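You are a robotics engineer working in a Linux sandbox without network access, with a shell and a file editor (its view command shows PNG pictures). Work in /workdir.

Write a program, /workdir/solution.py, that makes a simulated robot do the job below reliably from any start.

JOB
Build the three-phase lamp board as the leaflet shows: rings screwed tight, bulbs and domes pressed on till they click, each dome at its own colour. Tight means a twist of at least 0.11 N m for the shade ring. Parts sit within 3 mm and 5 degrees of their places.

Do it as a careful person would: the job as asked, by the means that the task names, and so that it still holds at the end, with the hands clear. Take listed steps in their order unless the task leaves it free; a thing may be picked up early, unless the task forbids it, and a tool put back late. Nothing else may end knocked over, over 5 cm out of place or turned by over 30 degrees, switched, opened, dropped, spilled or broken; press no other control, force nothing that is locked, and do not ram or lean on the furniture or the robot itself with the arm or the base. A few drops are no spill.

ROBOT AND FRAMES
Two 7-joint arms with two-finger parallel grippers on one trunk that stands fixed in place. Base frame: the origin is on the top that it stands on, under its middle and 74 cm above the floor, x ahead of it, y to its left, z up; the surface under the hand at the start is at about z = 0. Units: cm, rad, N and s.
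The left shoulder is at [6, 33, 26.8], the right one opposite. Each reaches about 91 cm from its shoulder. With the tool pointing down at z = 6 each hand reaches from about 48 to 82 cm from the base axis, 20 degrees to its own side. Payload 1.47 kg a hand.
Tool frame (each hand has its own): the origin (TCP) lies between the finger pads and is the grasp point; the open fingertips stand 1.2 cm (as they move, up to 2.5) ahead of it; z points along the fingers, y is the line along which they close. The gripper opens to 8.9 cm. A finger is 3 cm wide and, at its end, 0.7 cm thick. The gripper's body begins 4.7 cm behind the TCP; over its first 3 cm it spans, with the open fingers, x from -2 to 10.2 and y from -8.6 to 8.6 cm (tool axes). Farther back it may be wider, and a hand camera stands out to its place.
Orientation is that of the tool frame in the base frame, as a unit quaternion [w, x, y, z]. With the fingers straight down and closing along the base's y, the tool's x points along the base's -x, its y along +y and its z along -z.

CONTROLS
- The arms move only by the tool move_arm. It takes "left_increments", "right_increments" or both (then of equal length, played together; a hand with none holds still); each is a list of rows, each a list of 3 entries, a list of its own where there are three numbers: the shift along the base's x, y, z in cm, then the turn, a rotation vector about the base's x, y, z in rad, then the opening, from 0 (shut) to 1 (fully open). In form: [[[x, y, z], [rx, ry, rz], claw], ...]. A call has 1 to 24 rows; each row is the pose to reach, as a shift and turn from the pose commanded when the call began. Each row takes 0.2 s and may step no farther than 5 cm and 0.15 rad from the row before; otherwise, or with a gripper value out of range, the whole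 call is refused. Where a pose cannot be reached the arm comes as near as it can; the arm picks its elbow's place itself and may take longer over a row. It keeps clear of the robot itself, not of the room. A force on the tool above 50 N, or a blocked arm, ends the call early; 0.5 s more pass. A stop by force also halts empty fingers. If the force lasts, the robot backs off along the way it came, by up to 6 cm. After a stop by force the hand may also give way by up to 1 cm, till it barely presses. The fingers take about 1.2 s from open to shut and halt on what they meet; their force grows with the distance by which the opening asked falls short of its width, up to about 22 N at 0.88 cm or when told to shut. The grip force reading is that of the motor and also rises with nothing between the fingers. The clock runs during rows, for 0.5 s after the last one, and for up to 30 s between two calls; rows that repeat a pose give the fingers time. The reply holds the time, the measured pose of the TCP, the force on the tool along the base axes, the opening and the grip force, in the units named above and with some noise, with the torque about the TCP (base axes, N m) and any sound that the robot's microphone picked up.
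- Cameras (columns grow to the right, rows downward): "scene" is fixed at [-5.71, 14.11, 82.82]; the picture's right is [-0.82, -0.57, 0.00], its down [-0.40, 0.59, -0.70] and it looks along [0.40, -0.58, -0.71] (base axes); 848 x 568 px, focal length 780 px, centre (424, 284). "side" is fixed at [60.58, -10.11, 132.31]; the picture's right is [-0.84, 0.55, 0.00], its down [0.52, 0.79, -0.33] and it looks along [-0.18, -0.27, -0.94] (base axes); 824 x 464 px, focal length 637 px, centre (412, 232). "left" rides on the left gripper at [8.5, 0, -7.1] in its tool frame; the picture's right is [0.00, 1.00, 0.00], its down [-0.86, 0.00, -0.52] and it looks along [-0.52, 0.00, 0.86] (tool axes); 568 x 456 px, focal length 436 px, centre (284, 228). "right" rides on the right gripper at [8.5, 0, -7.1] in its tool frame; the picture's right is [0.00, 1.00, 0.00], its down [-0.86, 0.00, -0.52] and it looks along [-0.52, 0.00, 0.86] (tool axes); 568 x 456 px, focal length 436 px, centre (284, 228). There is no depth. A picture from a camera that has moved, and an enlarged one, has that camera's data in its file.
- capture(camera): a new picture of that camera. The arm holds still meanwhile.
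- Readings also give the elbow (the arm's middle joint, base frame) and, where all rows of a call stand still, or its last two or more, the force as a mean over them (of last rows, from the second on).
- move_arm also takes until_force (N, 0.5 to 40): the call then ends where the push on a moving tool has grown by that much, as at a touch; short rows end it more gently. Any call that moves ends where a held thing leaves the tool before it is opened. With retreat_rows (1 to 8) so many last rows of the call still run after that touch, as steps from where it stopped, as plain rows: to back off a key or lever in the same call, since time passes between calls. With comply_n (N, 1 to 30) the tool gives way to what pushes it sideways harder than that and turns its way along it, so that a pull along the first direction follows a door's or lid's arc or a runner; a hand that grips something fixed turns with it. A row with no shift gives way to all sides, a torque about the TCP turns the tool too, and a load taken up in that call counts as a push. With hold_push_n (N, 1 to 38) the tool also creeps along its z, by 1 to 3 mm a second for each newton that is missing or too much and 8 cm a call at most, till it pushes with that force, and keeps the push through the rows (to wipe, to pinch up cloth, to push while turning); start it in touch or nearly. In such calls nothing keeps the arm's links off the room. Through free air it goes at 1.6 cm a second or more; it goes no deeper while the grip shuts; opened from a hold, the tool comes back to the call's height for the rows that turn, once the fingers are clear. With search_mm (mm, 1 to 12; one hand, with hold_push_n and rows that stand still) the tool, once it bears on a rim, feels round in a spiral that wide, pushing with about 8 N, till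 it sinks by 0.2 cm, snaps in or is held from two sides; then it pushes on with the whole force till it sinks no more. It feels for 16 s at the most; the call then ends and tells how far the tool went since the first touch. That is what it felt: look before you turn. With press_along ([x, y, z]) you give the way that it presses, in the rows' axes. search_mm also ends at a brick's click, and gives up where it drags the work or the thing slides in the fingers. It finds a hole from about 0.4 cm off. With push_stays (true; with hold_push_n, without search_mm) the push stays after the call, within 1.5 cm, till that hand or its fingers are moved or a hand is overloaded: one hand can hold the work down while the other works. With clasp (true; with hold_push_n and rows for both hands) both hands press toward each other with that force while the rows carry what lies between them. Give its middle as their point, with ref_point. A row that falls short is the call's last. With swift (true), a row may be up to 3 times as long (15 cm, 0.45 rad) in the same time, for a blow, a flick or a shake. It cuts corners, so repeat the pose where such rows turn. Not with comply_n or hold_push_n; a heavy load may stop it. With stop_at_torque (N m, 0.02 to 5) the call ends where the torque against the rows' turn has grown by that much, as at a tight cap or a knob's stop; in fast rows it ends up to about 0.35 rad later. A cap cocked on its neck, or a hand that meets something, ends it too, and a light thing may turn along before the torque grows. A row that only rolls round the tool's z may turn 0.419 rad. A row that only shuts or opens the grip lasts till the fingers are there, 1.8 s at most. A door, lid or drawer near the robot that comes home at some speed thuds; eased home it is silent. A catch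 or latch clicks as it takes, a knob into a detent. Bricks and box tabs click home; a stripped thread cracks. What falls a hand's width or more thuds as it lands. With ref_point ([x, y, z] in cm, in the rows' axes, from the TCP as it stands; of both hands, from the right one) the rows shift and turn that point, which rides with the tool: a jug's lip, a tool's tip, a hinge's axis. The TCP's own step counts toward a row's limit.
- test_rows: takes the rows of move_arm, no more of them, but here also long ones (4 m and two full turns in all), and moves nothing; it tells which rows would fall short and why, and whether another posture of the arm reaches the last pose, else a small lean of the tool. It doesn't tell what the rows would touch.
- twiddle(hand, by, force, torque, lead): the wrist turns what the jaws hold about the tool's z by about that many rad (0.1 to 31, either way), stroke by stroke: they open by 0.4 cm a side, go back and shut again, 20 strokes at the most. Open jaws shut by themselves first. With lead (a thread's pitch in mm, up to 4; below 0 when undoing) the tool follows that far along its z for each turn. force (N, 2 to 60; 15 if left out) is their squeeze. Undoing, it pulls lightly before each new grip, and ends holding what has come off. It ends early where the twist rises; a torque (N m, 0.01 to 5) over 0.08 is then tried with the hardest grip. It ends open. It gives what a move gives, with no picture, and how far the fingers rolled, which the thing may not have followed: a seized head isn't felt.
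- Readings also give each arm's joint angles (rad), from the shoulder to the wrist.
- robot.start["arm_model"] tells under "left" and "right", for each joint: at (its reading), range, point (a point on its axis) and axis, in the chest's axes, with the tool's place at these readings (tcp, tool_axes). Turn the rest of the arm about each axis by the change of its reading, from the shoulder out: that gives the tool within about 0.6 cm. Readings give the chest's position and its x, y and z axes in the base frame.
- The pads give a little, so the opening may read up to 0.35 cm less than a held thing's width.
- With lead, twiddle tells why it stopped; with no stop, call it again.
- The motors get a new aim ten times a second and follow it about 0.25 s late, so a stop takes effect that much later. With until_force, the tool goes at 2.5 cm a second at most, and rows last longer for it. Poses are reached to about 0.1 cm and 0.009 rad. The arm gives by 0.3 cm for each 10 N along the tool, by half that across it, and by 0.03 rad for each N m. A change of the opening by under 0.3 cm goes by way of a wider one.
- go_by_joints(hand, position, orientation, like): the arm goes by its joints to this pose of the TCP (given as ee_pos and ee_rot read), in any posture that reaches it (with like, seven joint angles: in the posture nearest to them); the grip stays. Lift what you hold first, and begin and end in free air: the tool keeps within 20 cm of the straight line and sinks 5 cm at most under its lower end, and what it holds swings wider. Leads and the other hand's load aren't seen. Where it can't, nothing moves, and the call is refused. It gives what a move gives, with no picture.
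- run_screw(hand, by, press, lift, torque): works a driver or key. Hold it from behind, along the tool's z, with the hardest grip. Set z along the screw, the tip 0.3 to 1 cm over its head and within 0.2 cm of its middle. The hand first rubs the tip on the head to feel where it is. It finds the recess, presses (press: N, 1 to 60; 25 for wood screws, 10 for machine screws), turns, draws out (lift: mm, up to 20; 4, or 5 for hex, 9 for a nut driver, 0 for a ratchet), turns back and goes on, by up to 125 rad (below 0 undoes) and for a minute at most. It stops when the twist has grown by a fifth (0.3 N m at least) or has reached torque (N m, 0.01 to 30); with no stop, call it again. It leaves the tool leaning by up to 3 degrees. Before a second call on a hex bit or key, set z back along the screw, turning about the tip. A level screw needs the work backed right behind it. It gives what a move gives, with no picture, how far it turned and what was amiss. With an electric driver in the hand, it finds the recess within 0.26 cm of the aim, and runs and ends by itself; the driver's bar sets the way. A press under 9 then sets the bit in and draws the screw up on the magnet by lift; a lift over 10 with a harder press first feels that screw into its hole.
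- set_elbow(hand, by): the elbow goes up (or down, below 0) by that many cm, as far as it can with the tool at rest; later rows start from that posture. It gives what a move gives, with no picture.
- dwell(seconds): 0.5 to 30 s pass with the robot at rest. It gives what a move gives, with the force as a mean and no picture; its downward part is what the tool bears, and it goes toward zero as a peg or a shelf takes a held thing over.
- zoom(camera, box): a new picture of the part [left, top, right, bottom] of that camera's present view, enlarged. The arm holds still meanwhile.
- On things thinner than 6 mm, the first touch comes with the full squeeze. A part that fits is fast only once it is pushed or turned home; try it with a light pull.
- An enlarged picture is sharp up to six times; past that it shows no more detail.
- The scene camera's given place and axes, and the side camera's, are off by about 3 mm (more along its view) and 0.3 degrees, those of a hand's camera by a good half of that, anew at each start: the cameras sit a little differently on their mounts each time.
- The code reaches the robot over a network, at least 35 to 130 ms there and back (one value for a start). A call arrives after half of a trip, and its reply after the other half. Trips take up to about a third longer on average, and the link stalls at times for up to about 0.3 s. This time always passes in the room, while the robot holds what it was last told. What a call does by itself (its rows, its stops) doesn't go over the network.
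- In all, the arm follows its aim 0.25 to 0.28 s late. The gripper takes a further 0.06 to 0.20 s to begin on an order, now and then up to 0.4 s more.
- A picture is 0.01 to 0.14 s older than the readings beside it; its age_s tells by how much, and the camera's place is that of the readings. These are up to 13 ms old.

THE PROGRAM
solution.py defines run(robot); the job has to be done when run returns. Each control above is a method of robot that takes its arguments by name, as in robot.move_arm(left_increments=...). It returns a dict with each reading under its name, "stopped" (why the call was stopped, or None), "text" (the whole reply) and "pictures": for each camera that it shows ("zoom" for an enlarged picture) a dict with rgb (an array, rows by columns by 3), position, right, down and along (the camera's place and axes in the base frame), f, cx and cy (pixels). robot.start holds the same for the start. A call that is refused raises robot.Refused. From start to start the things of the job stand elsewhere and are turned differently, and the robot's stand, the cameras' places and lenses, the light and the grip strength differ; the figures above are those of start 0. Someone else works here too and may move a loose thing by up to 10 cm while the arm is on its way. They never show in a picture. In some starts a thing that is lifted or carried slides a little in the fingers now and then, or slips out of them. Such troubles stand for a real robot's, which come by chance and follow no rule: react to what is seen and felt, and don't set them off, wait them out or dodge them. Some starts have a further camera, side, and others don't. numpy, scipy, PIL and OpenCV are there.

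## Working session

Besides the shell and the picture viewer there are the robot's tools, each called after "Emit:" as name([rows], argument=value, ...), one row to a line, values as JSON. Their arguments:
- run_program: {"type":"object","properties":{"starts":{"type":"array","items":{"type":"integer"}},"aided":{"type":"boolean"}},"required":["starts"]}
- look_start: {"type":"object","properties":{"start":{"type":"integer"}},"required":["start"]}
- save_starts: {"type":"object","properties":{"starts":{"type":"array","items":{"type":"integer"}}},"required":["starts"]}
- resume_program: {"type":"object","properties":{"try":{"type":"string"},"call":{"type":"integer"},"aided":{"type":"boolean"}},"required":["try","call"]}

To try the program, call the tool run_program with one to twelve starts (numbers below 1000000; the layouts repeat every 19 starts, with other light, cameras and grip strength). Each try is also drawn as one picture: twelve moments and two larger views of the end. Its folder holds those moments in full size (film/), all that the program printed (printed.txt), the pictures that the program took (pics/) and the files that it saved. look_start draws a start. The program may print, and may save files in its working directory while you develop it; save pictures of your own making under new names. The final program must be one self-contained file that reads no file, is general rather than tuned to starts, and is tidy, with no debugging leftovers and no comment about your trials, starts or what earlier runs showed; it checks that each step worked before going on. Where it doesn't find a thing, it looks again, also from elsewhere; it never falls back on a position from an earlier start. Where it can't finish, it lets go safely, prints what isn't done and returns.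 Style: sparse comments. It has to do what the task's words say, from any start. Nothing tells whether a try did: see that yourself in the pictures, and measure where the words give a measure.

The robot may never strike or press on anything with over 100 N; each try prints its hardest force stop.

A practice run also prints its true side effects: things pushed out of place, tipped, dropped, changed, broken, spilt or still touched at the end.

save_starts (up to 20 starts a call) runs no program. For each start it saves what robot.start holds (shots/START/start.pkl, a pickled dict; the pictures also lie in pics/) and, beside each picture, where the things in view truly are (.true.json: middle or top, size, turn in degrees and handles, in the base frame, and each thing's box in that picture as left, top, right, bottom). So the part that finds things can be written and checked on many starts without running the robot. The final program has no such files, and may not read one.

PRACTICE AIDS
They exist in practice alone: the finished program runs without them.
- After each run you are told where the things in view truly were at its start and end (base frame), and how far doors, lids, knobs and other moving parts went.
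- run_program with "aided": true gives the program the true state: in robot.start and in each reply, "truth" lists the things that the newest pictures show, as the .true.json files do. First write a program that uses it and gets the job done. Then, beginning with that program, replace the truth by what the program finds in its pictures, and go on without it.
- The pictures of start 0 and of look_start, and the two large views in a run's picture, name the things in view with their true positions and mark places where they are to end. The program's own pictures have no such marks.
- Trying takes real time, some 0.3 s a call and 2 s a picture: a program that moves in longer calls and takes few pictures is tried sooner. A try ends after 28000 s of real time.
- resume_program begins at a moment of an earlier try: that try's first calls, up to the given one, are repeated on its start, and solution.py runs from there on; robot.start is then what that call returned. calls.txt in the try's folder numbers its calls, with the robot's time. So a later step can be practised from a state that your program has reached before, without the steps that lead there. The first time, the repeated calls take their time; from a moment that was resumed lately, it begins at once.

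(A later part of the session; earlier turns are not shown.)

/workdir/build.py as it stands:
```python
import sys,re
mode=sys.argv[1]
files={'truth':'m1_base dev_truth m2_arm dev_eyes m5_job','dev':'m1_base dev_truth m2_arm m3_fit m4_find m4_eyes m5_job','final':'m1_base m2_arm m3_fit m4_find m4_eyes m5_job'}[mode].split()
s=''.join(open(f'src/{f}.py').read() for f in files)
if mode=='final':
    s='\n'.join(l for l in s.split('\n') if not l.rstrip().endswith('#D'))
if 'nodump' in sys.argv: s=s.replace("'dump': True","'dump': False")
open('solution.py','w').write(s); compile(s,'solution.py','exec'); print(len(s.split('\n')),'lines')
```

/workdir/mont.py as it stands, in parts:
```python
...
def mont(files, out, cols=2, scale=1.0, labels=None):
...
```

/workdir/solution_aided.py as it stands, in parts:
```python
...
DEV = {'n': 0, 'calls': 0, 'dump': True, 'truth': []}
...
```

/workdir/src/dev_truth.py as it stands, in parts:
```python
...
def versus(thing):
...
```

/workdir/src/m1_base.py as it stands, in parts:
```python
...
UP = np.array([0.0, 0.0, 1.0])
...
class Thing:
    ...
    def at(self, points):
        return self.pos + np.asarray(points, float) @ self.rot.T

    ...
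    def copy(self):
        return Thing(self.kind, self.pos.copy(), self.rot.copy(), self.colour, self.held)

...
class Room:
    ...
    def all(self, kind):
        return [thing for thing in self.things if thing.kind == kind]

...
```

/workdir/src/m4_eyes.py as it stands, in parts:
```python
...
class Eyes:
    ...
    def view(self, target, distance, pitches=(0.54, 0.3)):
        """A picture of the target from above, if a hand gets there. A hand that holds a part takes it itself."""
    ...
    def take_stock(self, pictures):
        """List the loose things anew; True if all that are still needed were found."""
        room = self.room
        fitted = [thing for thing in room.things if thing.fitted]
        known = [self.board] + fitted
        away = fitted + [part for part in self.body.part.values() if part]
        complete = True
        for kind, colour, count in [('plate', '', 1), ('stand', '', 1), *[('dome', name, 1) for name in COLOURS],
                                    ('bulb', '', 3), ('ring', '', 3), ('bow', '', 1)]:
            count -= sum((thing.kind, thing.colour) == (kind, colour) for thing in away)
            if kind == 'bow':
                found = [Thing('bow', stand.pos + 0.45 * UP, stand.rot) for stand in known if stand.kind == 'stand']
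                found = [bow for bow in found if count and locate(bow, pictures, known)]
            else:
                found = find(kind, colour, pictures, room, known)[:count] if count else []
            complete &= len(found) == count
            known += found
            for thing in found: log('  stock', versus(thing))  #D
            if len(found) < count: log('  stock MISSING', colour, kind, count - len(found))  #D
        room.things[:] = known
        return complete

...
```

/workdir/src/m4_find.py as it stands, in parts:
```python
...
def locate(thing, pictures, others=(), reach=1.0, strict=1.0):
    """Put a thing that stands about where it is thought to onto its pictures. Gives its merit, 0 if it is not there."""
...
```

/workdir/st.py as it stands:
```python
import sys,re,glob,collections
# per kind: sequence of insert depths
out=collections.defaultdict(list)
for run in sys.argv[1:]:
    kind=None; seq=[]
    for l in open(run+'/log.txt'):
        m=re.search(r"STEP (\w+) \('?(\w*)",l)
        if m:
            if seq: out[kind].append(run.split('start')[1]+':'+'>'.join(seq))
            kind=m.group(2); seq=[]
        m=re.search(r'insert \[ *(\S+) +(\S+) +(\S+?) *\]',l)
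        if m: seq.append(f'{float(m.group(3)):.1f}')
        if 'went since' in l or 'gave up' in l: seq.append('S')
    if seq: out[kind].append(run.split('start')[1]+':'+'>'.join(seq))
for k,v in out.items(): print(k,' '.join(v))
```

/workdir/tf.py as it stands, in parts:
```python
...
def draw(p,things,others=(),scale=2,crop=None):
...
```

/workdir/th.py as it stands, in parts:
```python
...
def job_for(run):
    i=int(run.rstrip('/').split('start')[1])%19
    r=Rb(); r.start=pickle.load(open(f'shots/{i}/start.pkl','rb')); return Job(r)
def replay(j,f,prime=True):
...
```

Emit:
run_program(starts=[3,0,1,2,4,5], aided=true)

```text
start 3: the program ran to its end; ended at 852 s after 580 calls; force stops 0; side effects: none; picture: runs/026_start3/film.png
truly, at the start (base frame, cm): lamp board middle [35.1, -22.0, 3.5], turned -94.0 degrees; front plate middle [19.7, -18.5, 1.4], turned -87.0 degrees; guard bow middle [34.2, -40.5, 6.6], turned -10.0 degrees; shade ring middle [12.5, -7.6, 0.6], turned -9.0 degrees; push-in bulb middle [50.7, -12.7, 2.3], turned -117.0 degrees; red lamp dome middle [40.2, 8.6, 2.9], turned 128.0 degrees; shade ring middle [28.1, -1.8, 0.6], turned 53.0 degrees; push-in bulb middle [50.5, -18.1, 2.3], turned -95.0 degrees; yellow lamp dome middle [55.0, 8.1, 2.9], turned -153.0 degrees; shade ring middle [46.1, 1.2, 0.6], turned -117.0 degrees; push-in bulb middle [43.2, -22.2, 2.3], turned 180.0 degrees; blue lamp dome middle [22.3, 5.1, 2.9], turned -99.0 degrees; guard stand middle [34.2, -40.5, 1.8], turned -10.0 degrees; lamp board leaflet middle [63.4, -19.5, 13.3], turned -90.0 degrees; bulb block middle [45.6, -17.3, 0.7], turned -85.0 degrees; fan regulator middle [45.0, 24.3, 2.0], turned -90.0 degrees
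truly, at the end (base frame, cm): lamp board middle [35.2, -22.6, 3.5], turned -94.0 degrees; front plate middle [35.2, -22.7, 4.2], turned -94.0 degrees; guard bow middle [35.2, -22.6, 7.7], turned 86.0 degrees; shade ring middle [34.8, -28.6, 5.0], turned -41.0 degrees; push-in bulb middle [34.8, -28.6, 8.0], turned -136.0 degrees; red lamp dome middle [35.5, -16.6, 8.6], turned 89.0 degrees; shade ring middle [35.5, -16.6, 5.0], turned 38.0 degrees; push-in bulb middle [35.2, -22.6, 8.0], turned -113.0 degrees; yellow lamp dome middle [35.2, -22.6, 8.6], turned -157.0 degrees; shade ring middle [35.2, -22.6, 5.0], turned -166.0 degrees; push-in bulb middle [35.5, -16.6, 8.0], turned 176.0 degrees; blue lamp dome middle [34.8, -28.6, 8.6], turned -94.0 degrees
The lamp board is built.

start 0: the program ran to its end; ended at 822 s after 595 calls; force stops 0; side effects: none; picture: runs/026_start0/film.png
truly, at the start (base frame, cm): lamp board middle [37.3, -51.3, 3.5], turned -86.0 degrees; front plate middle [19.2, -50.3, 1.4], turned -57.0 degrees; guard bow middle [29.4, -69.1, 6.6], turned 9.0 degrees; shade ring middle [19.1, -33.3, 0.6], turned -42.0 degrees; push-in bulb middle [47.8, -39.8, 2.3], turned -165.0 degrees; red lamp dome middle [42.1, -26.4, 2.9], turned 138.0 degrees; shade ring middle [31.6, -34.4, 0.6], turned -69.0 degrees; push-in bulb middle [49.5, -48.5, 2.3], turned -37.0 degrees; yellow lamp dome middle [48.0, -20.8, 2.9], turned 88.0 degrees; shade ring middle [48.7, -34.0, 0.6], turned 85.0 degrees; push-in bulb middle [46.5, -55.0, 2.7], turned -90.0 degrees; blue lamp dome middle [30.8, -26.3, 2.9], turned -155.0 degrees; fan regulator middle [45.0, -5.7, 2.0], turned -90.0 degrees; clip-in socket middle [35.5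, -5.7, 0.8], turned -93.0 degrees; fuse holder middle [35.5, -13.0, 0.9], turned -87.0 degrees; clip-in socket middle [26.0, -5.7, 0.8], turned -89.0 degrees
truly, at the end (base frame, cm): lamp board middle [37.6, -51.2, 3.5], turned -87.0 degrees; front plate middle [37.7, -51.3, 4.2], turned 93.0 degrees; guard bow middle [37.7, -51.2, 7.7], turned 93.0 degrees; shade ring middle [37.9, -57.2, 5.0], turned 158.0 degrees; push-in bulb middle [37.3, -45.2, 8.0], turned -178.0 degrees; red lamp dome middle [37.3, -45.2, 8.6], turned 111.0 degrees; shade ring middle [37.3, -45.2, 5.0], turned -107.0 degrees; push-in bulb middle [37.9, -57.2, 8.0], turned -50.0 degrees; yellow lamp dome middle [37.6, -51.2, 8.6], turned 47.0 degrees; shade ring middle [37.6, -51.2, 5.0], turned 44.0 degrees; push-in bulb middle [37.6, -51.2, 8.0], turned -87.0 degrees; blue lamp dome middle [37.9, -57.2, 8.6], turned 176.0 degrees
The lamp board is built.

start 1: the program ran to its end; ended at 822 s after 556 calls; force stops 0; side effects: none; picture: runs/026_start1/film.png
truly, at the start (base frame, cm): lamp board middle [30.1, -17.3, 3.5], turned -92.0 degrees; front plate middle [15.4, -16.6, 1.4], turned -102.0 degrees; guard bow middle [29.1, -34.7, 6.6], turned -1.0 degrees; shade ring middle [17.5, 0.8, 0.6], turned 20.0 degrees; push-in bulb middle [38.6, -12.2, 2.3], turned 81.0 degrees; red lamp dome middle [41.4, 16.5, 2.9], turned -79.0 degrees; shade ring middle [31.8, 6.5, 0.6], turned -27.0 degrees; push-in bulb middle [45.6, -16.0, 2.3], turned 150.0 degrees; yellow lamp dome middle [44.0, 10.5, 2.9], turned 69.0 degrees; shade ring middle [39.7, -1.2, 0.6], turned 74.0 degrees; push-in bulb middle [43.6, -25.8, 2.3], turned -126.0 degrees; blue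 lamp dome middle [16.2, 11.9, 2.9], turned 15.0 degrees; fan regulator middle [40.0, 29.3, 2.0], turned -90.0 degrees; fuse holder middle [30.5, 22.0, 0.9], turned -87.0 degrees; clip-in socket middle [30.5, 29.3, 0.8], turned -93.0 degrees; lamp board leaflet middle [58.4, -14.5, 13.3], turned -90.0 degrees
truly, at the end (base frame, cm): lamp board middle [30.1, -17.3, 3.5], turned -91.0 degrees; front plate middle [30.1, -17.3, 4.2], turned -92.0 degrees; guard bow middle [30.0, -17.3, 7.7], turned 89.0 degrees; shade ring middle [30.1, -17.3, 5.0], turned 4.0 degrees; push-in bulb middle [30.2, -11.3, 8.0], turned 65.0 degrees; red lamp dome middle [30.2, -11.3, 8.6], turned -124.0 degrees; shade ring middle [30.0, -23.3, 5.0], turned -55.0 degrees; push-in bulb middle [30.1, -17.3, 8.0], turned 134.0 degrees; yellow lamp dome middle [30.1, -17.3, 8.6], turned 53.0 degrees; shade ring middle [30.2, -11.3, 5.0], turned 45.0 degrees; push-in bulb middle [30.0, -23.3, 8.0], turned -142.0 degrees; blue lamp dome middle [30.0, -23.3, 8.6], turned 14.0 degrees
The lamp board is built.

start 2: the program ran to its end; ended at 840 s after 549 calls; force stops 0; side effects: none; picture: runs/026_start2/film.png
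truly, at the start (base frame, cm): lamp board middle [35.6, -19.0, 3.5], turned -92.0 degrees; front plate middle [19.2, -20.0, 1.4], turned -94.0 degrees; guard bow middle [38.7, -38.4, 6.6], turned -15.0 degrees; shade ring middle [10.7, -4.8, 0.6], turned -112.0 degrees; push-in bulb middle [45.3, -11.8, 2.3], turned -51.0 degrees; red lamp dome middle [29.0, -2.1, 2.9], turned -112.0 degrees; shade ring middle [26.6, -10.5, 0.6], turned -91.0 degrees; push-in bulb middle [45.2, -20.7, 2.7], turned -85.0 degrees; yellow lamp dome middle [43.5, 6.8, 2.9], turned -89.0 degrees; shade ring middle [38.5, -3.1, 0.6], turned -118.0 degrees; push-in bulb middle [50.5, -26.6, 2.3], turned 155.0 degrees; blue lamp dome middle [34.5, 6.1, 2.9], turned -28.0 degrees; lamp board leaflet middle [63.4, -19.5, 13.3], turned -90.0 degrees; bulb block middle [45.2, -20.7, 0.7], turned -85.0 degrees; fuse holder middle [35.5, 17.0, 0.9], turned -87.0 degrees; guard stand middle [38.7, -38.4, 1.8], turned -15.0 degrees
truly, at the end (base frame, cm): lamp board middle [35.6, -19.5, 3.5], turned -93.0 degrees; front plate middle [35.6, -19.5, 4.2], turned -93.0 degrees; guard bow middle [35.6, -19.4, 7.7], turned 87.0 degrees; shade ring middle [35.3, -25.4, 5.0], turned -25.0 degrees; push-in bulb middle [36.0, -13.5, 8.0], turned -55.0 degrees; red lamp dome middle [36.0, -13.5, 8.6], turned -131.0 degrees; shade ring middle [36.0, -13.5, 5.0], turned -91.0 degrees; push-in bulb middle [35.6, -19.5, 8.0], turned -90.0 degrees; yellow lamp dome middle [35.6, -19.5, 8.6], turned -122.0 degrees; shade ring middle [35.6, -19.5, 5.0], turned -164.0 degrees; push-in bulb middle [35.3, -25.4, 8.0], turned 152.0 degrees; blue lamp dome middle [35.3, -25.4, 8.6], turned -76.0 degrees; 6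 A stock carton lid middle [10.0, -66.3, 47.2], turned to -0.0 degrees (shut 0.0, open 170.0); stock carton middle [10.0, -67.0, 44.0], turned -180.0 degrees
truly, parts that move: 6 A stock carton lid turns from 0 (shut) to 170 (open) degrees: -0 at the start, -0 to -0 on the way, -0 at the end
The lamp board is built.

start 4: the program ran to its end; ended at 752 s after 527 calls; force stops 0; side effects: none; picture: runs/026_start4/film.png
truly, at the start (base frame, cm): lamp board middle [35.9, -29.0, 3.5], turned -82.0 degrees; front plate middle [19.2, -29.7, 1.4], turned -91.0 degrees; guard bow middle [24.0, -48.3, 6.6], turned -13.0 degrees; shade ring middle [14.9, -12.0, 0.6], turned 102.0 degrees; push-in bulb middle [50.9, -23.2, 2.3], turned -18.0 degrees; red lamp dome middle [34.7, -3.3, 2.9], turned 178.0 degrees; shade ring middle [38.9, -11.2, 0.6], turned -113.0 degrees; push-in bulb middle [50.6, -31.6, 2.3], turned 140.0 degrees; yellow lamp dome middle [48.7, -4.2, 2.9], turned 128.0 degrees; shade ring middle [46.8, -13.0, 0.6], turned -156.0 degrees; push-in bulb middle [45.6, -46.8, 2.3], turned 62.0 degrees; blue lamp dome middle [27.6, -8.8, 2.9], turned 159.0 degrees; fan regulator middle [45.0, 14.3, 2.0], turned -90.0 degrees; fuse holder middle [35.5, 7.0, 0.9], turned -87.0 degrees; clip-in socket middle [35.5, 14.3, 0.8], turned -93.0 degrees; lamp board leaflet middle [63.4, -29.5, 13.3], turned -90.0 degrees
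truly, at the end (base frame, cm): lamp board middle [35.7, -29.2, 3.5], turned -83.0 degrees; front plate middle [35.8, -29.2, 4.2], turned -83.0 degrees; guard bow middle [35.6, -29.2, 7.7], turned 97.0 degrees; shade ring middle [36.4, -35.2, 5.0], turned 51.0 degrees; push-in bulb middle [35.1, -23.2, 8.0], turned -55.0 degrees; red lamp dome middle [35.1, -23.2, 8.6], turned 170.0 degrees; shade ring middle [35.1, -23.2, 5.0], turned -133.0 degrees; push-in bulb middle [35.7, -29.2, 8.0], turned 116.0 degrees; yellow lamp dome middle [35.7, -29.2, 8.6], turned 119.0 degrees; shade ring middle [35.7, -29.2, 5.0], turned -175.0 degrees; push-in bulb middle [36.4, -35.2, 8.0], turned 114.0 degrees; blue lamp dome middle [36.4, -35.2, 8.6], turned 120.0 degrees
The lamp board is built.

start 5: the program ran to its end; ended at 942 s after 643 calls; force stops 0; side effects: none; picture: runs/026_start5/film.png
truly, at the start (base frame, cm): lamp board middle [34.4, -16.3, 3.5], turned -93.0 degrees; front plate middle [21.1, -12.5, 1.4], turned -87.0 degrees; guard bow middle [33.6, -36.7, 6.6], turned 1.0 degrees; shade ring middle [22.8, 5.6, 0.6], turned -119.0 degrees; push-in bulb middle [46.2, -4.8, 2.3], turned 34.0 degrees; red lamp dome middle [43.2, 12.7, 2.9], turned 86.0 degrees; shade ring middle [33.7, 1.1, 0.6], turned -11.0 degrees; push-in bulb middle [45.1, -19.0, 2.7], turned -97.0 degrees; yellow lamp dome middle [53.1, 17.3, 2.9], turned -92.0 degrees; shade ring middle [47.0, 2.2, 0.6], turned 135.0 degrees; push-in bulb middle [44.4, -24.5, 2.7], turned -97.0 degrees; blue lamp dome middle [31.6, 11.9, 2.9], turned -77.0 degrees; bulb block middle [45.1, -19.0, 0.7], turned -97.0 degrees; lamp board leaflet middle [63.4, -14.5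, 13.3], turned -90.0 degrees; fuse holder middle [35.5, 22.0, 0.9], turned -87.0 degrees; guard stand middle [33.6, -36.6, 1.8], turned 1.0 degrees
truly, at the end (base frame, cm): lamp board middle [35.3, -17.4, 3.5], turned -94.0 degrees; front plate middle [35.3, -17.5, 4.2], turned -94.0 degrees; guard bow middle [35.3, -17.4, 7.7], turned 86.0 degrees; shade ring middle [34.9, -23.4, 5.0], turned -121.0 degrees; push-in bulb middle [35.7, -11.4, 8.0], turned 15.0 degrees; red lamp dome middle [35.7, -11.4, 8.6], turned 68.0 degrees; shade ring middle [35.7, -11.4, 5.0], turned -43.0 degrees; push-in bulb middle [35.3, -17.4, 8.0], turned -100.0 degrees; yellow lamp dome middle [35.3, -17.4, 8.6], turned -126.0 degrees; shade ring middle [35.3, -17.4, 5.0], turned 103.0 degrees; push-in bulb middle [34.9, -23.4, 8.0], turned -100.0 degrees; blue lamp dome middle [34.9, -23.4, 8.6], turned -96.0 degrees
Trying again: no  bow is in sight
The lamp board is built.
```

```bash
cd /workdir && python3 st.py runs/026_*; grep -H -E "TROUBLE|FAILED|MISSING|BIGERR|refused|thud|test_rows" runs/026_*/log.txt | cut -c1-230
```

```text
plate 0:0.5 1:1.7>1.7>S>0.6 2:0.8 3:1.8>1.8>S>0.6 4:0.8 5:0.7
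ring 0:0.8>-0.1 0:0.7>-0.1 0:0.1 1:-0.0 1:0.0 1:-0.0 2:-0.1 2:-0.0 2:0.0 3:0.5>-0.1 3:-0.1 3:0.0 4:0.0 4:0.9>-0.0 4:0.0 5:0.4 5:0.0 5:0.1
bulb 0:1.1>0.0>0.0 0:0.0>-0.0 0:0.0>0.0 1:1.1>-0.0>-0.0 1:0.0>0.1 1:-0.1>-0.0 2:1.1>0.0>0.0 2:0.0>0.0 2:1.1>0.0>0.0 3:0.0>-0.0 3:0.0>0.0 3:0.1>0.1 4:0.0>0.1 4:0.1>0.1 4:0.0>0.0 5:1.1>-0.0>-0.0 5:0.0>0.0 5:1.1>0.0>-0.0
dome 0:1.4>0.1>0.1 0:0.1>0.1 0:0.1>-0.0 1:0.0>0.0 1:0.1>0.1 1:1.3>1.3>S>0.1>0.0 2:0.1>0.1 2:0.1>0.1 2:1.4>1.4>S>0.1>0.1 3:0.1>0.1 3:1.4>1.4>S>0.1>0.1 3:0.0>0.0 4:1.3>1.3>S>0.1>0.0 4:-0.0>-0.0 4:1.4>1.4>S>0.1>0.0 5:0.0>0.0 5:0.0>0.0 5:0.0>-0.0
bow 0:-0.0 1:0.1 2:-0.0 3:0.1 4:0.0 5:0.0
runs/026_start0/log.txt:[487 720s]   confirm [0.04 1.   0.   0.23] [0. 0. 0.] bluedome [ 30.83 -26.28   0.  ] yaw 0.0 tilt 0.0 | err [ 2.03  5.32 -0.05] yaw -157.0 tilt 0 BIGERR
runs/026_start0/log.txt:[491 724s]   refine FAILED [0.09 1.   0.   0.27] bluedome [ 30.83 -26.28   0.  ] yaw 0.0 tilt 0.0 | err [ 2.03  5.32 -0.05] yaw -157.0 tilt 0 BIGERR
runs/026_start1/log.txt:[34 50s]   stock bulb [ 43.59 -25.71   0.4 ] yaw 0.0 tilt 0.0 | err [-0.01  0.09  0.43] yaw -126.0 tilt 0 BIGERR
runs/026_start1/log.txt:[59 100s]   board FAILED [0.99 0.12 1.   0.39] board [ 30.12 -17.3    0.  ] yaw -91.5 tilt 0.0 | err [ 0.02  0.   -0.  ] yaw -92.0 tilt 0
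runs/026_start1/log.txt:[63 108s]   board FAILED [1.   0.12 1.   0.49] board [ 30.12 -17.28   0.  ] yaw -91.4 tilt 0.0 | err [ 0.02  0.02 -0.  ] yaw -92.0 tilt 0
runs/026_start1/log.txt:[368 604s]   refine [0.95 1.   1.   0.05] bulb [ 43.75 -25.66   0.4 ] yaw 0.0 tilt 0.0 | err [0.15 0.14 0.43] yaw -126.0 tilt 0 BIGERR
runs/026_start1/log.txt:[370 606s]   confirm [0.59 0.98 1.   0.03] [0.06 0.11 0.  ] bulb [ 43.81 -25.54   0.4 ] yaw 0.0 tilt 0.0 | err [0.21 0.26 0.43] yaw -126.0 tilt 0 BIGERR
runs/026_start5/log.txt:[30 50s]   stock MISSING  bow 1
runs/026_start5/log.txt:[77 124s]   confirm [0.02 1.   1.   0.17] [0. 0. 0.] ring [33.67  1.06  0.  ] yaw 0.0 tilt 0.0 | err [-7.93 -2.04  0.  ] yaw -13.0 tilt 0 BIGERR
runs/026_start5/log.txt:[81 128s]   refine FAILED [0.01 1.   1.   0.38] ring [33.67  1.06  0.  ] yaw 0.0 tilt 0.0 | err [-7.93 -2.04  0.  ] yaw -13.0 tilt 0 BIGERR
runs/026_start5/log.txt:[516 791s] TROUBLE no  bow is in sight
runs/026_start5/log.txt:[535 816s]   stock MISSING  bow 1
```

View /workdir/runs/026_start5/film.png

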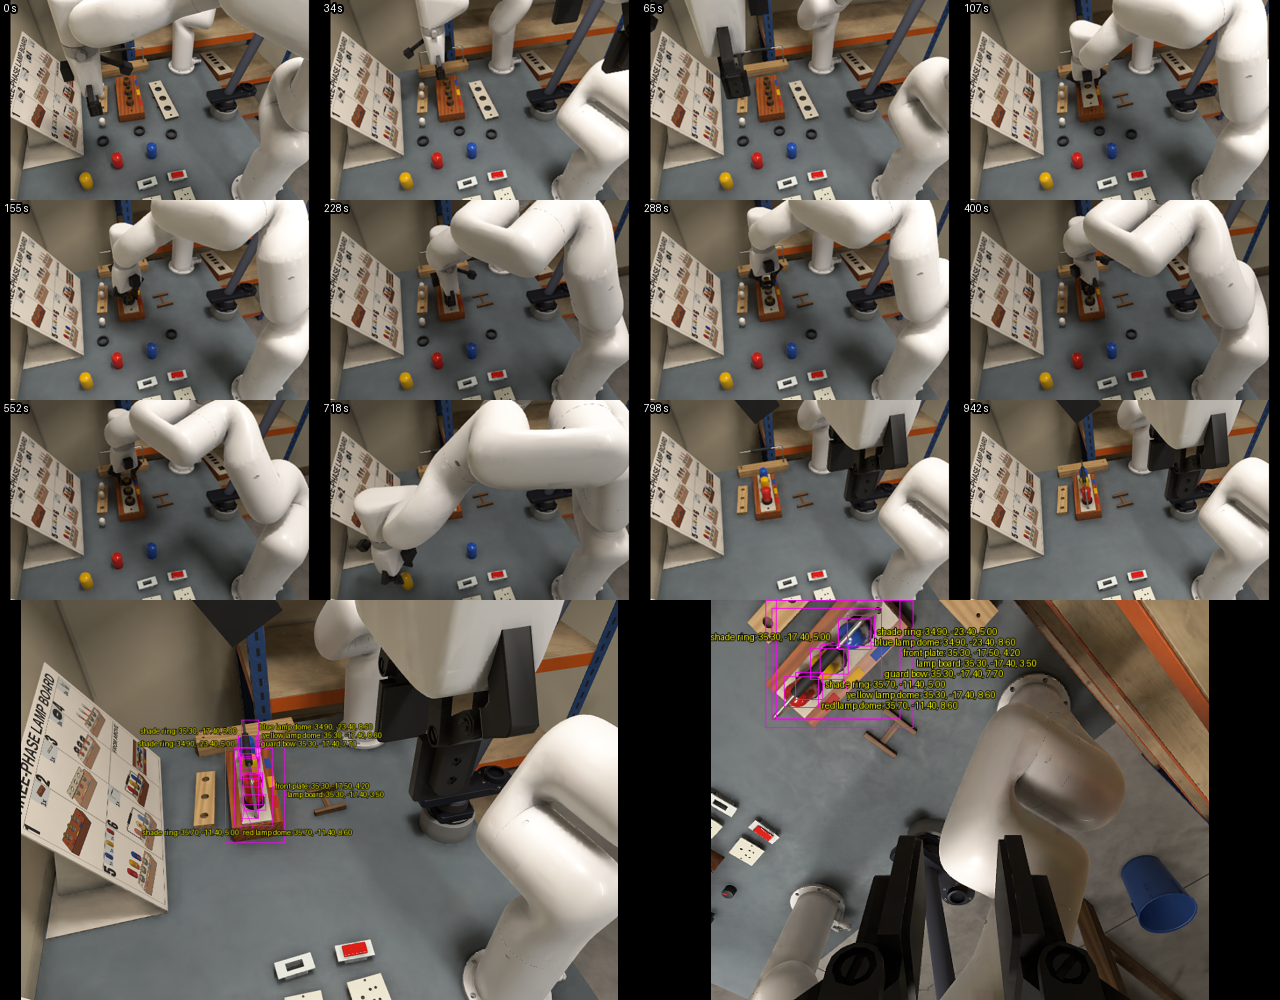

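```bash
cd /workdir && sed -n 1,22p runs/026_start5/log.txt | cut -c1-200; ls runs/026_start5 | head -20; grep -n -A8 "368 604s" runs/026_start1/log.txt | cut -c1-200 | head -24; grep -h "  height" runs/026_*/log.txt | cut -c1-160; cat t17.py
```

```text
[0 0s] STEP explore ()
[0 0s]   room -41.5 72.8 [[-37.0, 7.0, 53.8], [-41.8, -37.0, 62.3], [-37.8, -36.2, 55.8], [28.2, 38.5, 52.3], [37.8, 67.8, 44.0], [67.0, 70.2, 52.6]]
[17 23s]   room -41.75 72.8 [[-36.8, 7.0, 53.8], [-42.0, -37.8, 61.3], [-38.5, -37.0, 58.6], [-37.8, -36.0, 55.8], [28.2, 38.5, 52.3], [37.8, 67.8, 44.0], [67.0, 70.2, 52.6]]
[30 50s]   calibrated right 4 [-0.   -0.07 -0.33] [-0.29 -0.    0.06] 0.97 board [ 34.41 -16.34   0.  ] yaw -93.2 tilt 0.0 | err [ 0.01 -0.04 -0.  ] yaw -93.0 tilt 0
[30 50s]   labels {-6.0: 'red', 0.0: 'yellow', 6.0: 'blue'}
[30 50s]   stock plate [ 21.11 -12.63   1.2 ] yaw 93.7 tilt 0.0 | err [ 0.01 -0.13  0.  ] yaw -87.0 tilt 0
[30 50s]   stock stand [ 33.54 -36.76   0.  ] yaw 0.7 tilt 0.0 | err [-0.06 -0.16 -0.  ] yaw 1.0 tilt 0
[30 50s]   stock reddome [43.09 12.61  0.  ] yaw 0.0 tilt 0.0 | err [-0.11 -0.09 -0.05] yaw 86.0 tilt 0
[30 50s]   stock yellowdome [52.98 17.24  0.  ] yaw 0.0 tilt 0.0 | err [-0.12 -0.06 -0.05] yaw -92.0 tilt 0
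[30 50s]   stock bluedome [31.55 11.81  0.  ] yaw 0.0 tilt 0.0 | err [-0.05 -0.09 -0.05] yaw -77.0 tilt 0
[30 50s]   stock bulb [ 44.37 -24.57   0.4 ] yaw 0.0 tilt 0.0 | err [-0.03 -0.07  0.02] yaw -97.0 tilt 0
[30 50s]   stock bulb [46.22 -4.88  0.  ] yaw 0.0 tilt 0.0 | err [ 0.02 -0.08  0.03] yaw 34.0 tilt 0
[30 50s]   stock bulb [ 45.23 -19.04   0.4 ] yaw 0.0 tilt 0.0 | err [ 0.13 -0.04  0.02] yaw -97.0 tilt 0
[30 50s]   stock ring [22.76  5.43  0.  ] yaw 0.0 tilt 0.0 | err [-0.04 -0.17  0.  ] yaw -119.0 tilt 0
[30 50s]   stock ring [33.63  0.97  0.  ] yaw 0.0 tilt 0.0 | err [-0.07 -0.13  0.  ] yaw -11.0 tilt 0
[30 50s]   stock ring [46.82  2.21  0.  ] yaw 0.0 tilt 0.0 | err [-0.18  0.01  0.  ] yaw 135.0 tilt 0
[30 50s]   stock MISSING  bow 1
[30 50s] STEP fit ('plate', 0.0)
[30 50s]   grasp plate [ 21.11 -12.63   1.2 ] left 2.2 [-0.06  0.    1.89] 7.2 [0. 0. 1.] [ 1.34 -0.   -0.1   2.36  0.13  0.54 -0.37]
[45 83s]   calibrated left 4 [-0.01  0.01 -0.04] [-0.27 -0.23 -0.09] 0.96 board [ 34.37 -16.33   0.  ] yaw -93.3 tilt 0.0 | err [-0.03 -0.03 -0.  ] yaw -93.0 tilt 0
[48 88s]   refine [0.97 0.91 1.   0.03] plate [ 21.04 -12.45   1.2 ] yaw 93.6 tilt 0.0 | err [-0.06  0.05  0.  ] yaw -87.0 tilt 0
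[51 92s]   confirm [0.95 0.58 1.   0.02] [-0.03 -0.03  0.  ] plate [ 21.01 -12.48   1.2 ] yaw 93.6 tilt 0.0 | err [-0.09  0.02  0.  ] yaw -87.0 tilt 0
calls.txt
d001_view.pkl
d002_view.pkl
d003_view.pkl
d004_view.pkl
d005_calib.pkl
d006_calib.pkl
d007_calib.pkl
d008_calib.pkl
d009_calib.pkl
d010_calib.pkl
d011_calib.pkl
d012_calib.pkl
d013_hover_plate.pkl
d014_low_plate.pkl
d015_over_plate.pkl
d016_entry_plate.pkl
d017_done_plate.pkl
d018_hover_ring.pkl
d019_low_ring.pkl
184:[368 604s]   refine [0.95 1.   1.   0.05] bulb [ 43.75 -25.66   0.4 ] yaw 0.0 tilt 0.0 | err [0.15 0.14 0.43] yaw -126.0 tilt 0 BIGERR
185-[370 606s]   confirm [0.59 0.98 1.   0.03] [0.06 0.11 0.  ] bulb [ 43.81 -25.54   0.4 ] yaw 0.0 tilt 0.0 | err [0.21 0.26 0.43] yaw -126.0 tilt 0 BIGERR
186-[370 606s]   height bulb [ 43.7  -25.77   0.09] yaw -0.0 tilt 0.0 | err [0.1  0.03 0.11] yaw -126.0 tilt 0
187-[373 611s]     grip [ 0.   -0.03 -0.01] F=[-0.6, -0.5, -0.7] Mz=-0.06 w=2.09 z=4.79
188-[378 616s]   board [0.99 0.48 1.   0.02] moved [-0.01  0.01  0.  ] board [ 30.28 -17.52   0.  ] yaw -90.9 tilt 0.0 | err [ 0.08 -0.02 -0.  ] yaw -91.0 tilt 0
189-[378 616s]   hold False 0.93 0.55 [-0.    0.07  0.  ] [-0.01 -0.01 -0.  ] bulb [ 30.21 -23.57  13.19] yaw 44.3 tilt 0.2 | err [ 0.01 -0.06  0.01] yaw -142.0 tilt 0
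190-[381 619s]   board [0.99 0.29 1.   0.03] moved [ 0.01 -0.    0.  ] board [ 30.29 -17.52   0.  ] yaw -90.9 tilt 0.0 | err [ 0.09 -0.02 -0.  ] yaw -91.0 tilt 0
191-[381 619s]   hold False 0.9 0.57 [0.   0.01 0.05] [-0.02 -0.01 -0.01] bulb [ 30.26 -23.49   8.44] yaw 44.3 tilt 0.4 | err [ 0.05 -0.1  -0.04] yaw -142.0 tilt 1
192-[382 620s]     lower [ 0.03 -0.09  2.5 ] F=[-0.8, 0.2, -0.2] Mz=-0.01 w=2.09 z=13.04
[30 57s]   height plate [ 19.22 -50.28   1.21] yaw 123.2 tilt 0.0 | err [0.02 0.02 0.01] yaw -57.0 tilt 0
[337 545s]   height bulb [ 47.78 -39.83  -0.01] yaw -0.0 tilt 0.0 | err [-0.02 -0.03  0.01] yaw -165.0 tilt 0
[368 580s]   height bulb [ 46.51 -54.97   0.45] yaw -0.0 tilt 0.0 | err [0.01 0.03 0.08] yaw -90.0 tilt 0
[394 610s]   height bulb [ 49.52 -48.45   0.04] yaw -0.0 tilt 0.0 | err [0.02 0.05 0.06] yaw -37.0 tilt 0
[53 91s]   height plate [ 15.47 -16.59   1.21] yaw 77.8 tilt 0.0 | err [0.07 0.01 0.01] yaw -102.0 tilt 0
[315 544s]   height bulb [ 38.68 -12.19   0.07] yaw -0.0 tilt 0.0 | err [0.08 0.01 0.1 ] yaw 81.0 tilt 0
[344 576s]   height bulb [ 45.67 -15.95   0.1 ] yaw -0.0 tilt 0.0 | err [0.07 0.05 0.13] yaw 150.0 tilt 0
[370 606s]   height bulb [ 43.7  -25.77   0.09] yaw -0.0 tilt 0.0 | err [0.1  0.03 0.11] yaw -126.0 tilt 0
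[47 84s]   height plate [ 19.12 -19.99   1.22] yaw 86.0 tilt 0.0 | err [-0.08  0.01  0.02] yaw -94.0 tilt 0
[302 538s]   height bulb [ 45.21 -11.8    0.11] yaw -0.0 tilt 0.0 | err [-0.09 -0.    0.13] yaw -51.0 tilt 0
[335 576s]   height bulb [ 45.17 -20.75   0.55] yaw -0.0 tilt 0.0 | err [-0.03 -0.05  0.18] yaw -85.0 tilt 0
[365 616s]   height bulb [ 50.5  -26.55   0.08] yaw -0.0 tilt 0.0 | err [-0.    0.05  0.1 ] yaw 155.0 tilt 0
[54 98s]   height plate [ 19.64 -18.58   1.18] yaw 92.4 tilt 0.0 | err [-0.06 -0.08 -0.02] yaw -87.0 tilt 0
[325 562s]   height bulb [ 43.13 -22.3    0.1 ] yaw 0.0 tilt 0.0 | err [-0.07 -0.1   0.12] yaw 180.0 tilt 0
[354 597s]   height bulb [ 50.43 -18.19   0.09] yaw 0.0 tilt 0.0 | err [-0.07 -0.09  0.12] yaw -95.0 tilt 0
[384 630s]   height bulb [ 50.63 -12.79   0.13] yaw 0.0 tilt 0.0 | err [-0.07 -0.09  0.16] yaw -117.0 tilt 0
[35 62s]   height plate [ 19.2  -29.7    1.24] yaw 88.5 tilt 0.0 | err [-0.    0.    0.04] yaw -91.0 tilt 0
[294 490s]   height bulb [ 50.89 -23.18   0.03] yaw 0.0 tilt 0.0 | err [-0.01  0.02  0.06] yaw -18.0 tilt 0
[352 555s]   height bulb [ 45.58 -46.84   0.13] yaw 0.0 tilt 0.0 | err [-0.02 -0.04  0.15] yaw 62.0 tilt 0
[51 92s]   height plate [ 21.01 -12.48   1.2 ] yaw 93.6 tilt 0.0 | err [-0.09  0.02 -0.  ] yaw -87.0 tilt 0
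[338 569s]   height bulb [46.19 -4.84  0.06] yaw 0.0 tilt 0.0 | err [-0.01 -0.04  0.08] yaw 34.0 tilt 0
[372 607s]   height bulb [ 45.04 -19.07   0.39] yaw -0.0 tilt 0.0 | err [-0.06 -0.07  0.01] yaw -97.0 tilt 0
[402 642s]   height bulb [ 44.39 -24.53   0.44] yaw -0.0 tilt 0.0 | err [-0.01 -0.03  0.07] yaw -97.0 tilt 0
from th import *
for run in sys.argv[1:]:
    j=job_for(run)
    for f in sorted(glob.glob(run+'/d*_low_bulb.pkl')+glob.glob(run+'/d*_low_plate.pkl')):
        n=int(f.split('/d')[-1][:3]); g=glob.glob(f'{run}/d{n-1:03d}_*')[0]; k=f.split('_')[-1][:-4]
        a=replay(j,g); b=replay(j,f); tool=j.body.pos(b.r['camera'])
        t=min(j.room.all(k),key=lambda t:norm((t.pos-tool)[:2])); j.eyes.confirm(t,[a,b]); print('   =>',versus(t))
```

```bash
cd /workdir && cat > t19.py <<'EOF'
from th import *
run='runs/026_start5'
j=job_for(run); fs=sorted(glob.glob(run+'/d*_view.pkl'))[:4]
pics=[replay(j,f) for f in fs]
cal=sorted(glob.glob(run+'/d*_hover_plate.pkl'))[0]; replay(j,cal)
for p in pics: p.mount=j.eyes.mounts['right']
stand=j.room.all('stand')[0]; print(versus(stand))
bow=Thing('bow',stand.pos+0.45*UP,stand.rot)
known=j.room.things
print(locate(bow,pics,known),DEV['match'],versus(bow))
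for p in pics: b=bow.copy(); print(locate(b,[p],known),DEV['match'],versus(b))
mont([draw(p,[bow],known,1.5) for p in pics],'v/a.png',2)
EOF
python3 t19.py
```

```text
stand [ 33.54 -36.76   0.  ] yaw 0.7 tilt 0.0 | err [-0.06 -0.16 -0.  ] yaw 1.0 tilt 0
0.0 [0.56 0.11 1.   0.08] bow [ 33.54 -36.76   0.45] yaw 0.7 tilt 0.0 | err [-0.06 -0.06  0.  ] yaw 1.0 tilt 0
0.0 [0.43 0.22 1.   0.42] bow [ 33.54 -36.76   0.45] yaw 0.7 tilt 0.0 | err [-0.06 -0.06  0.  ] yaw 1.0 tilt 0
1.099823532005151 [0.8  0.28 1.   0.09] bow [ 33.55 -36.62   0.45] yaw 1.6 tilt 0.0 | err [-0.05  0.08 -0.  ] yaw 1.0 tilt 0
0.0 [0. 0. 1. 1.] bow [ 33.54 -36.76   0.45] yaw 0.7 tilt 0.0 | err [-0.06 -0.06  0.  ] yaw 1.0 tilt 0
0.0 [0. 0. 1. 1.] bow [ 33.54 -36.76   0.45] yaw 0.7 tilt 0.0 | err [-0.06 -0.06  0.  ] yaw 1.0 tilt 0
```

View /workdir/v/a.png

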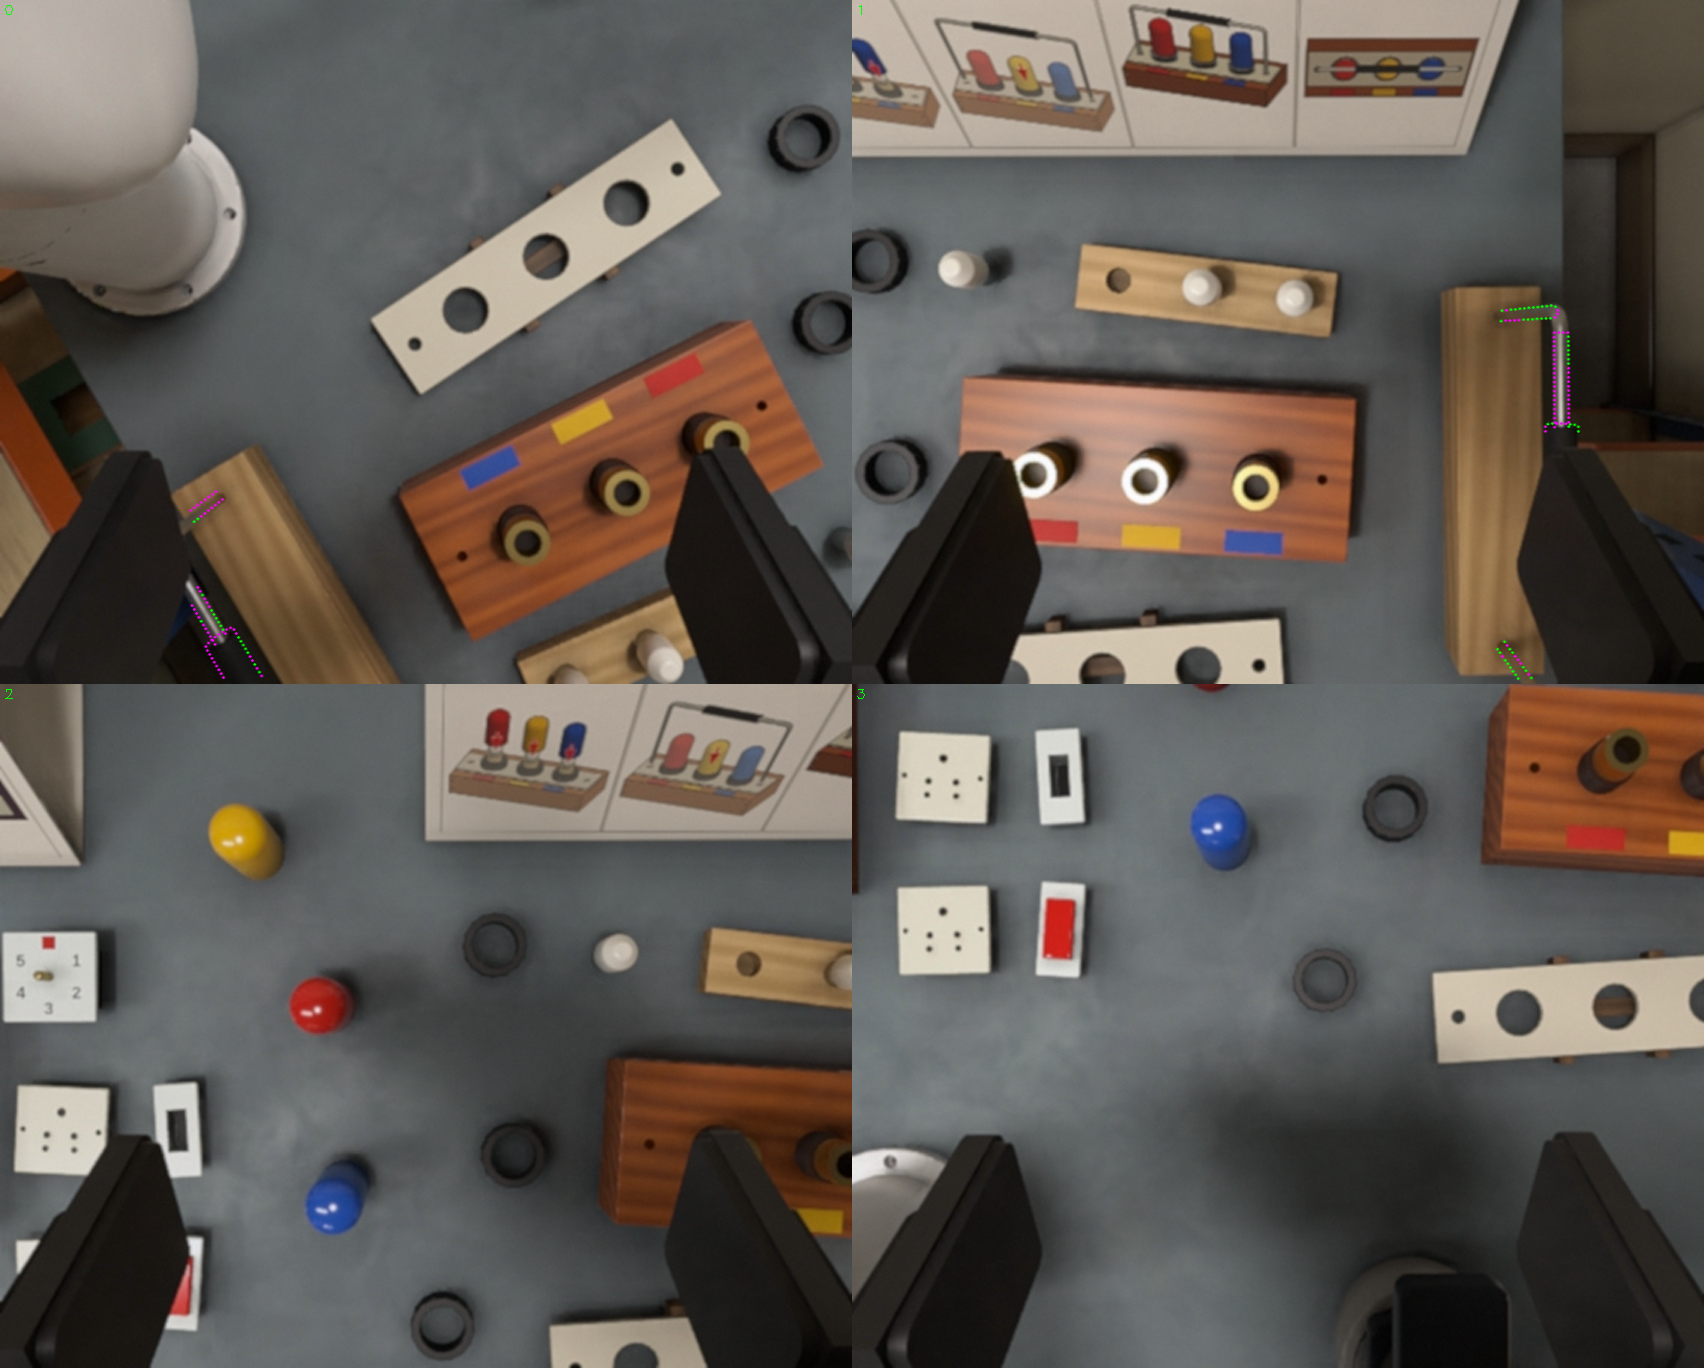

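```bash
cd /workdir && python3 - <<'EOF'
p='src/m4_eyes.py'; s=open(p).read()
old='''                found = [bow for bow in found if count and locate(bow, pictures, known)]
'''
new='''                found = [bow for bow in found if count and (
                    locate(bow, pictures, known) or locate(bow, self.view(bow.at([0, 0, 8]), 34, (0.3, 0.0)), known))]
'''
assert old in s
s=s.replace(old,new); open(p,'w').write(s)
EOF
python3 build.py dev; df -h . | tail -1; du -sh runs
```

```text
1897 lines
/dev/vda        252G  3.5G   78G   5% /
1.9G	runs
```

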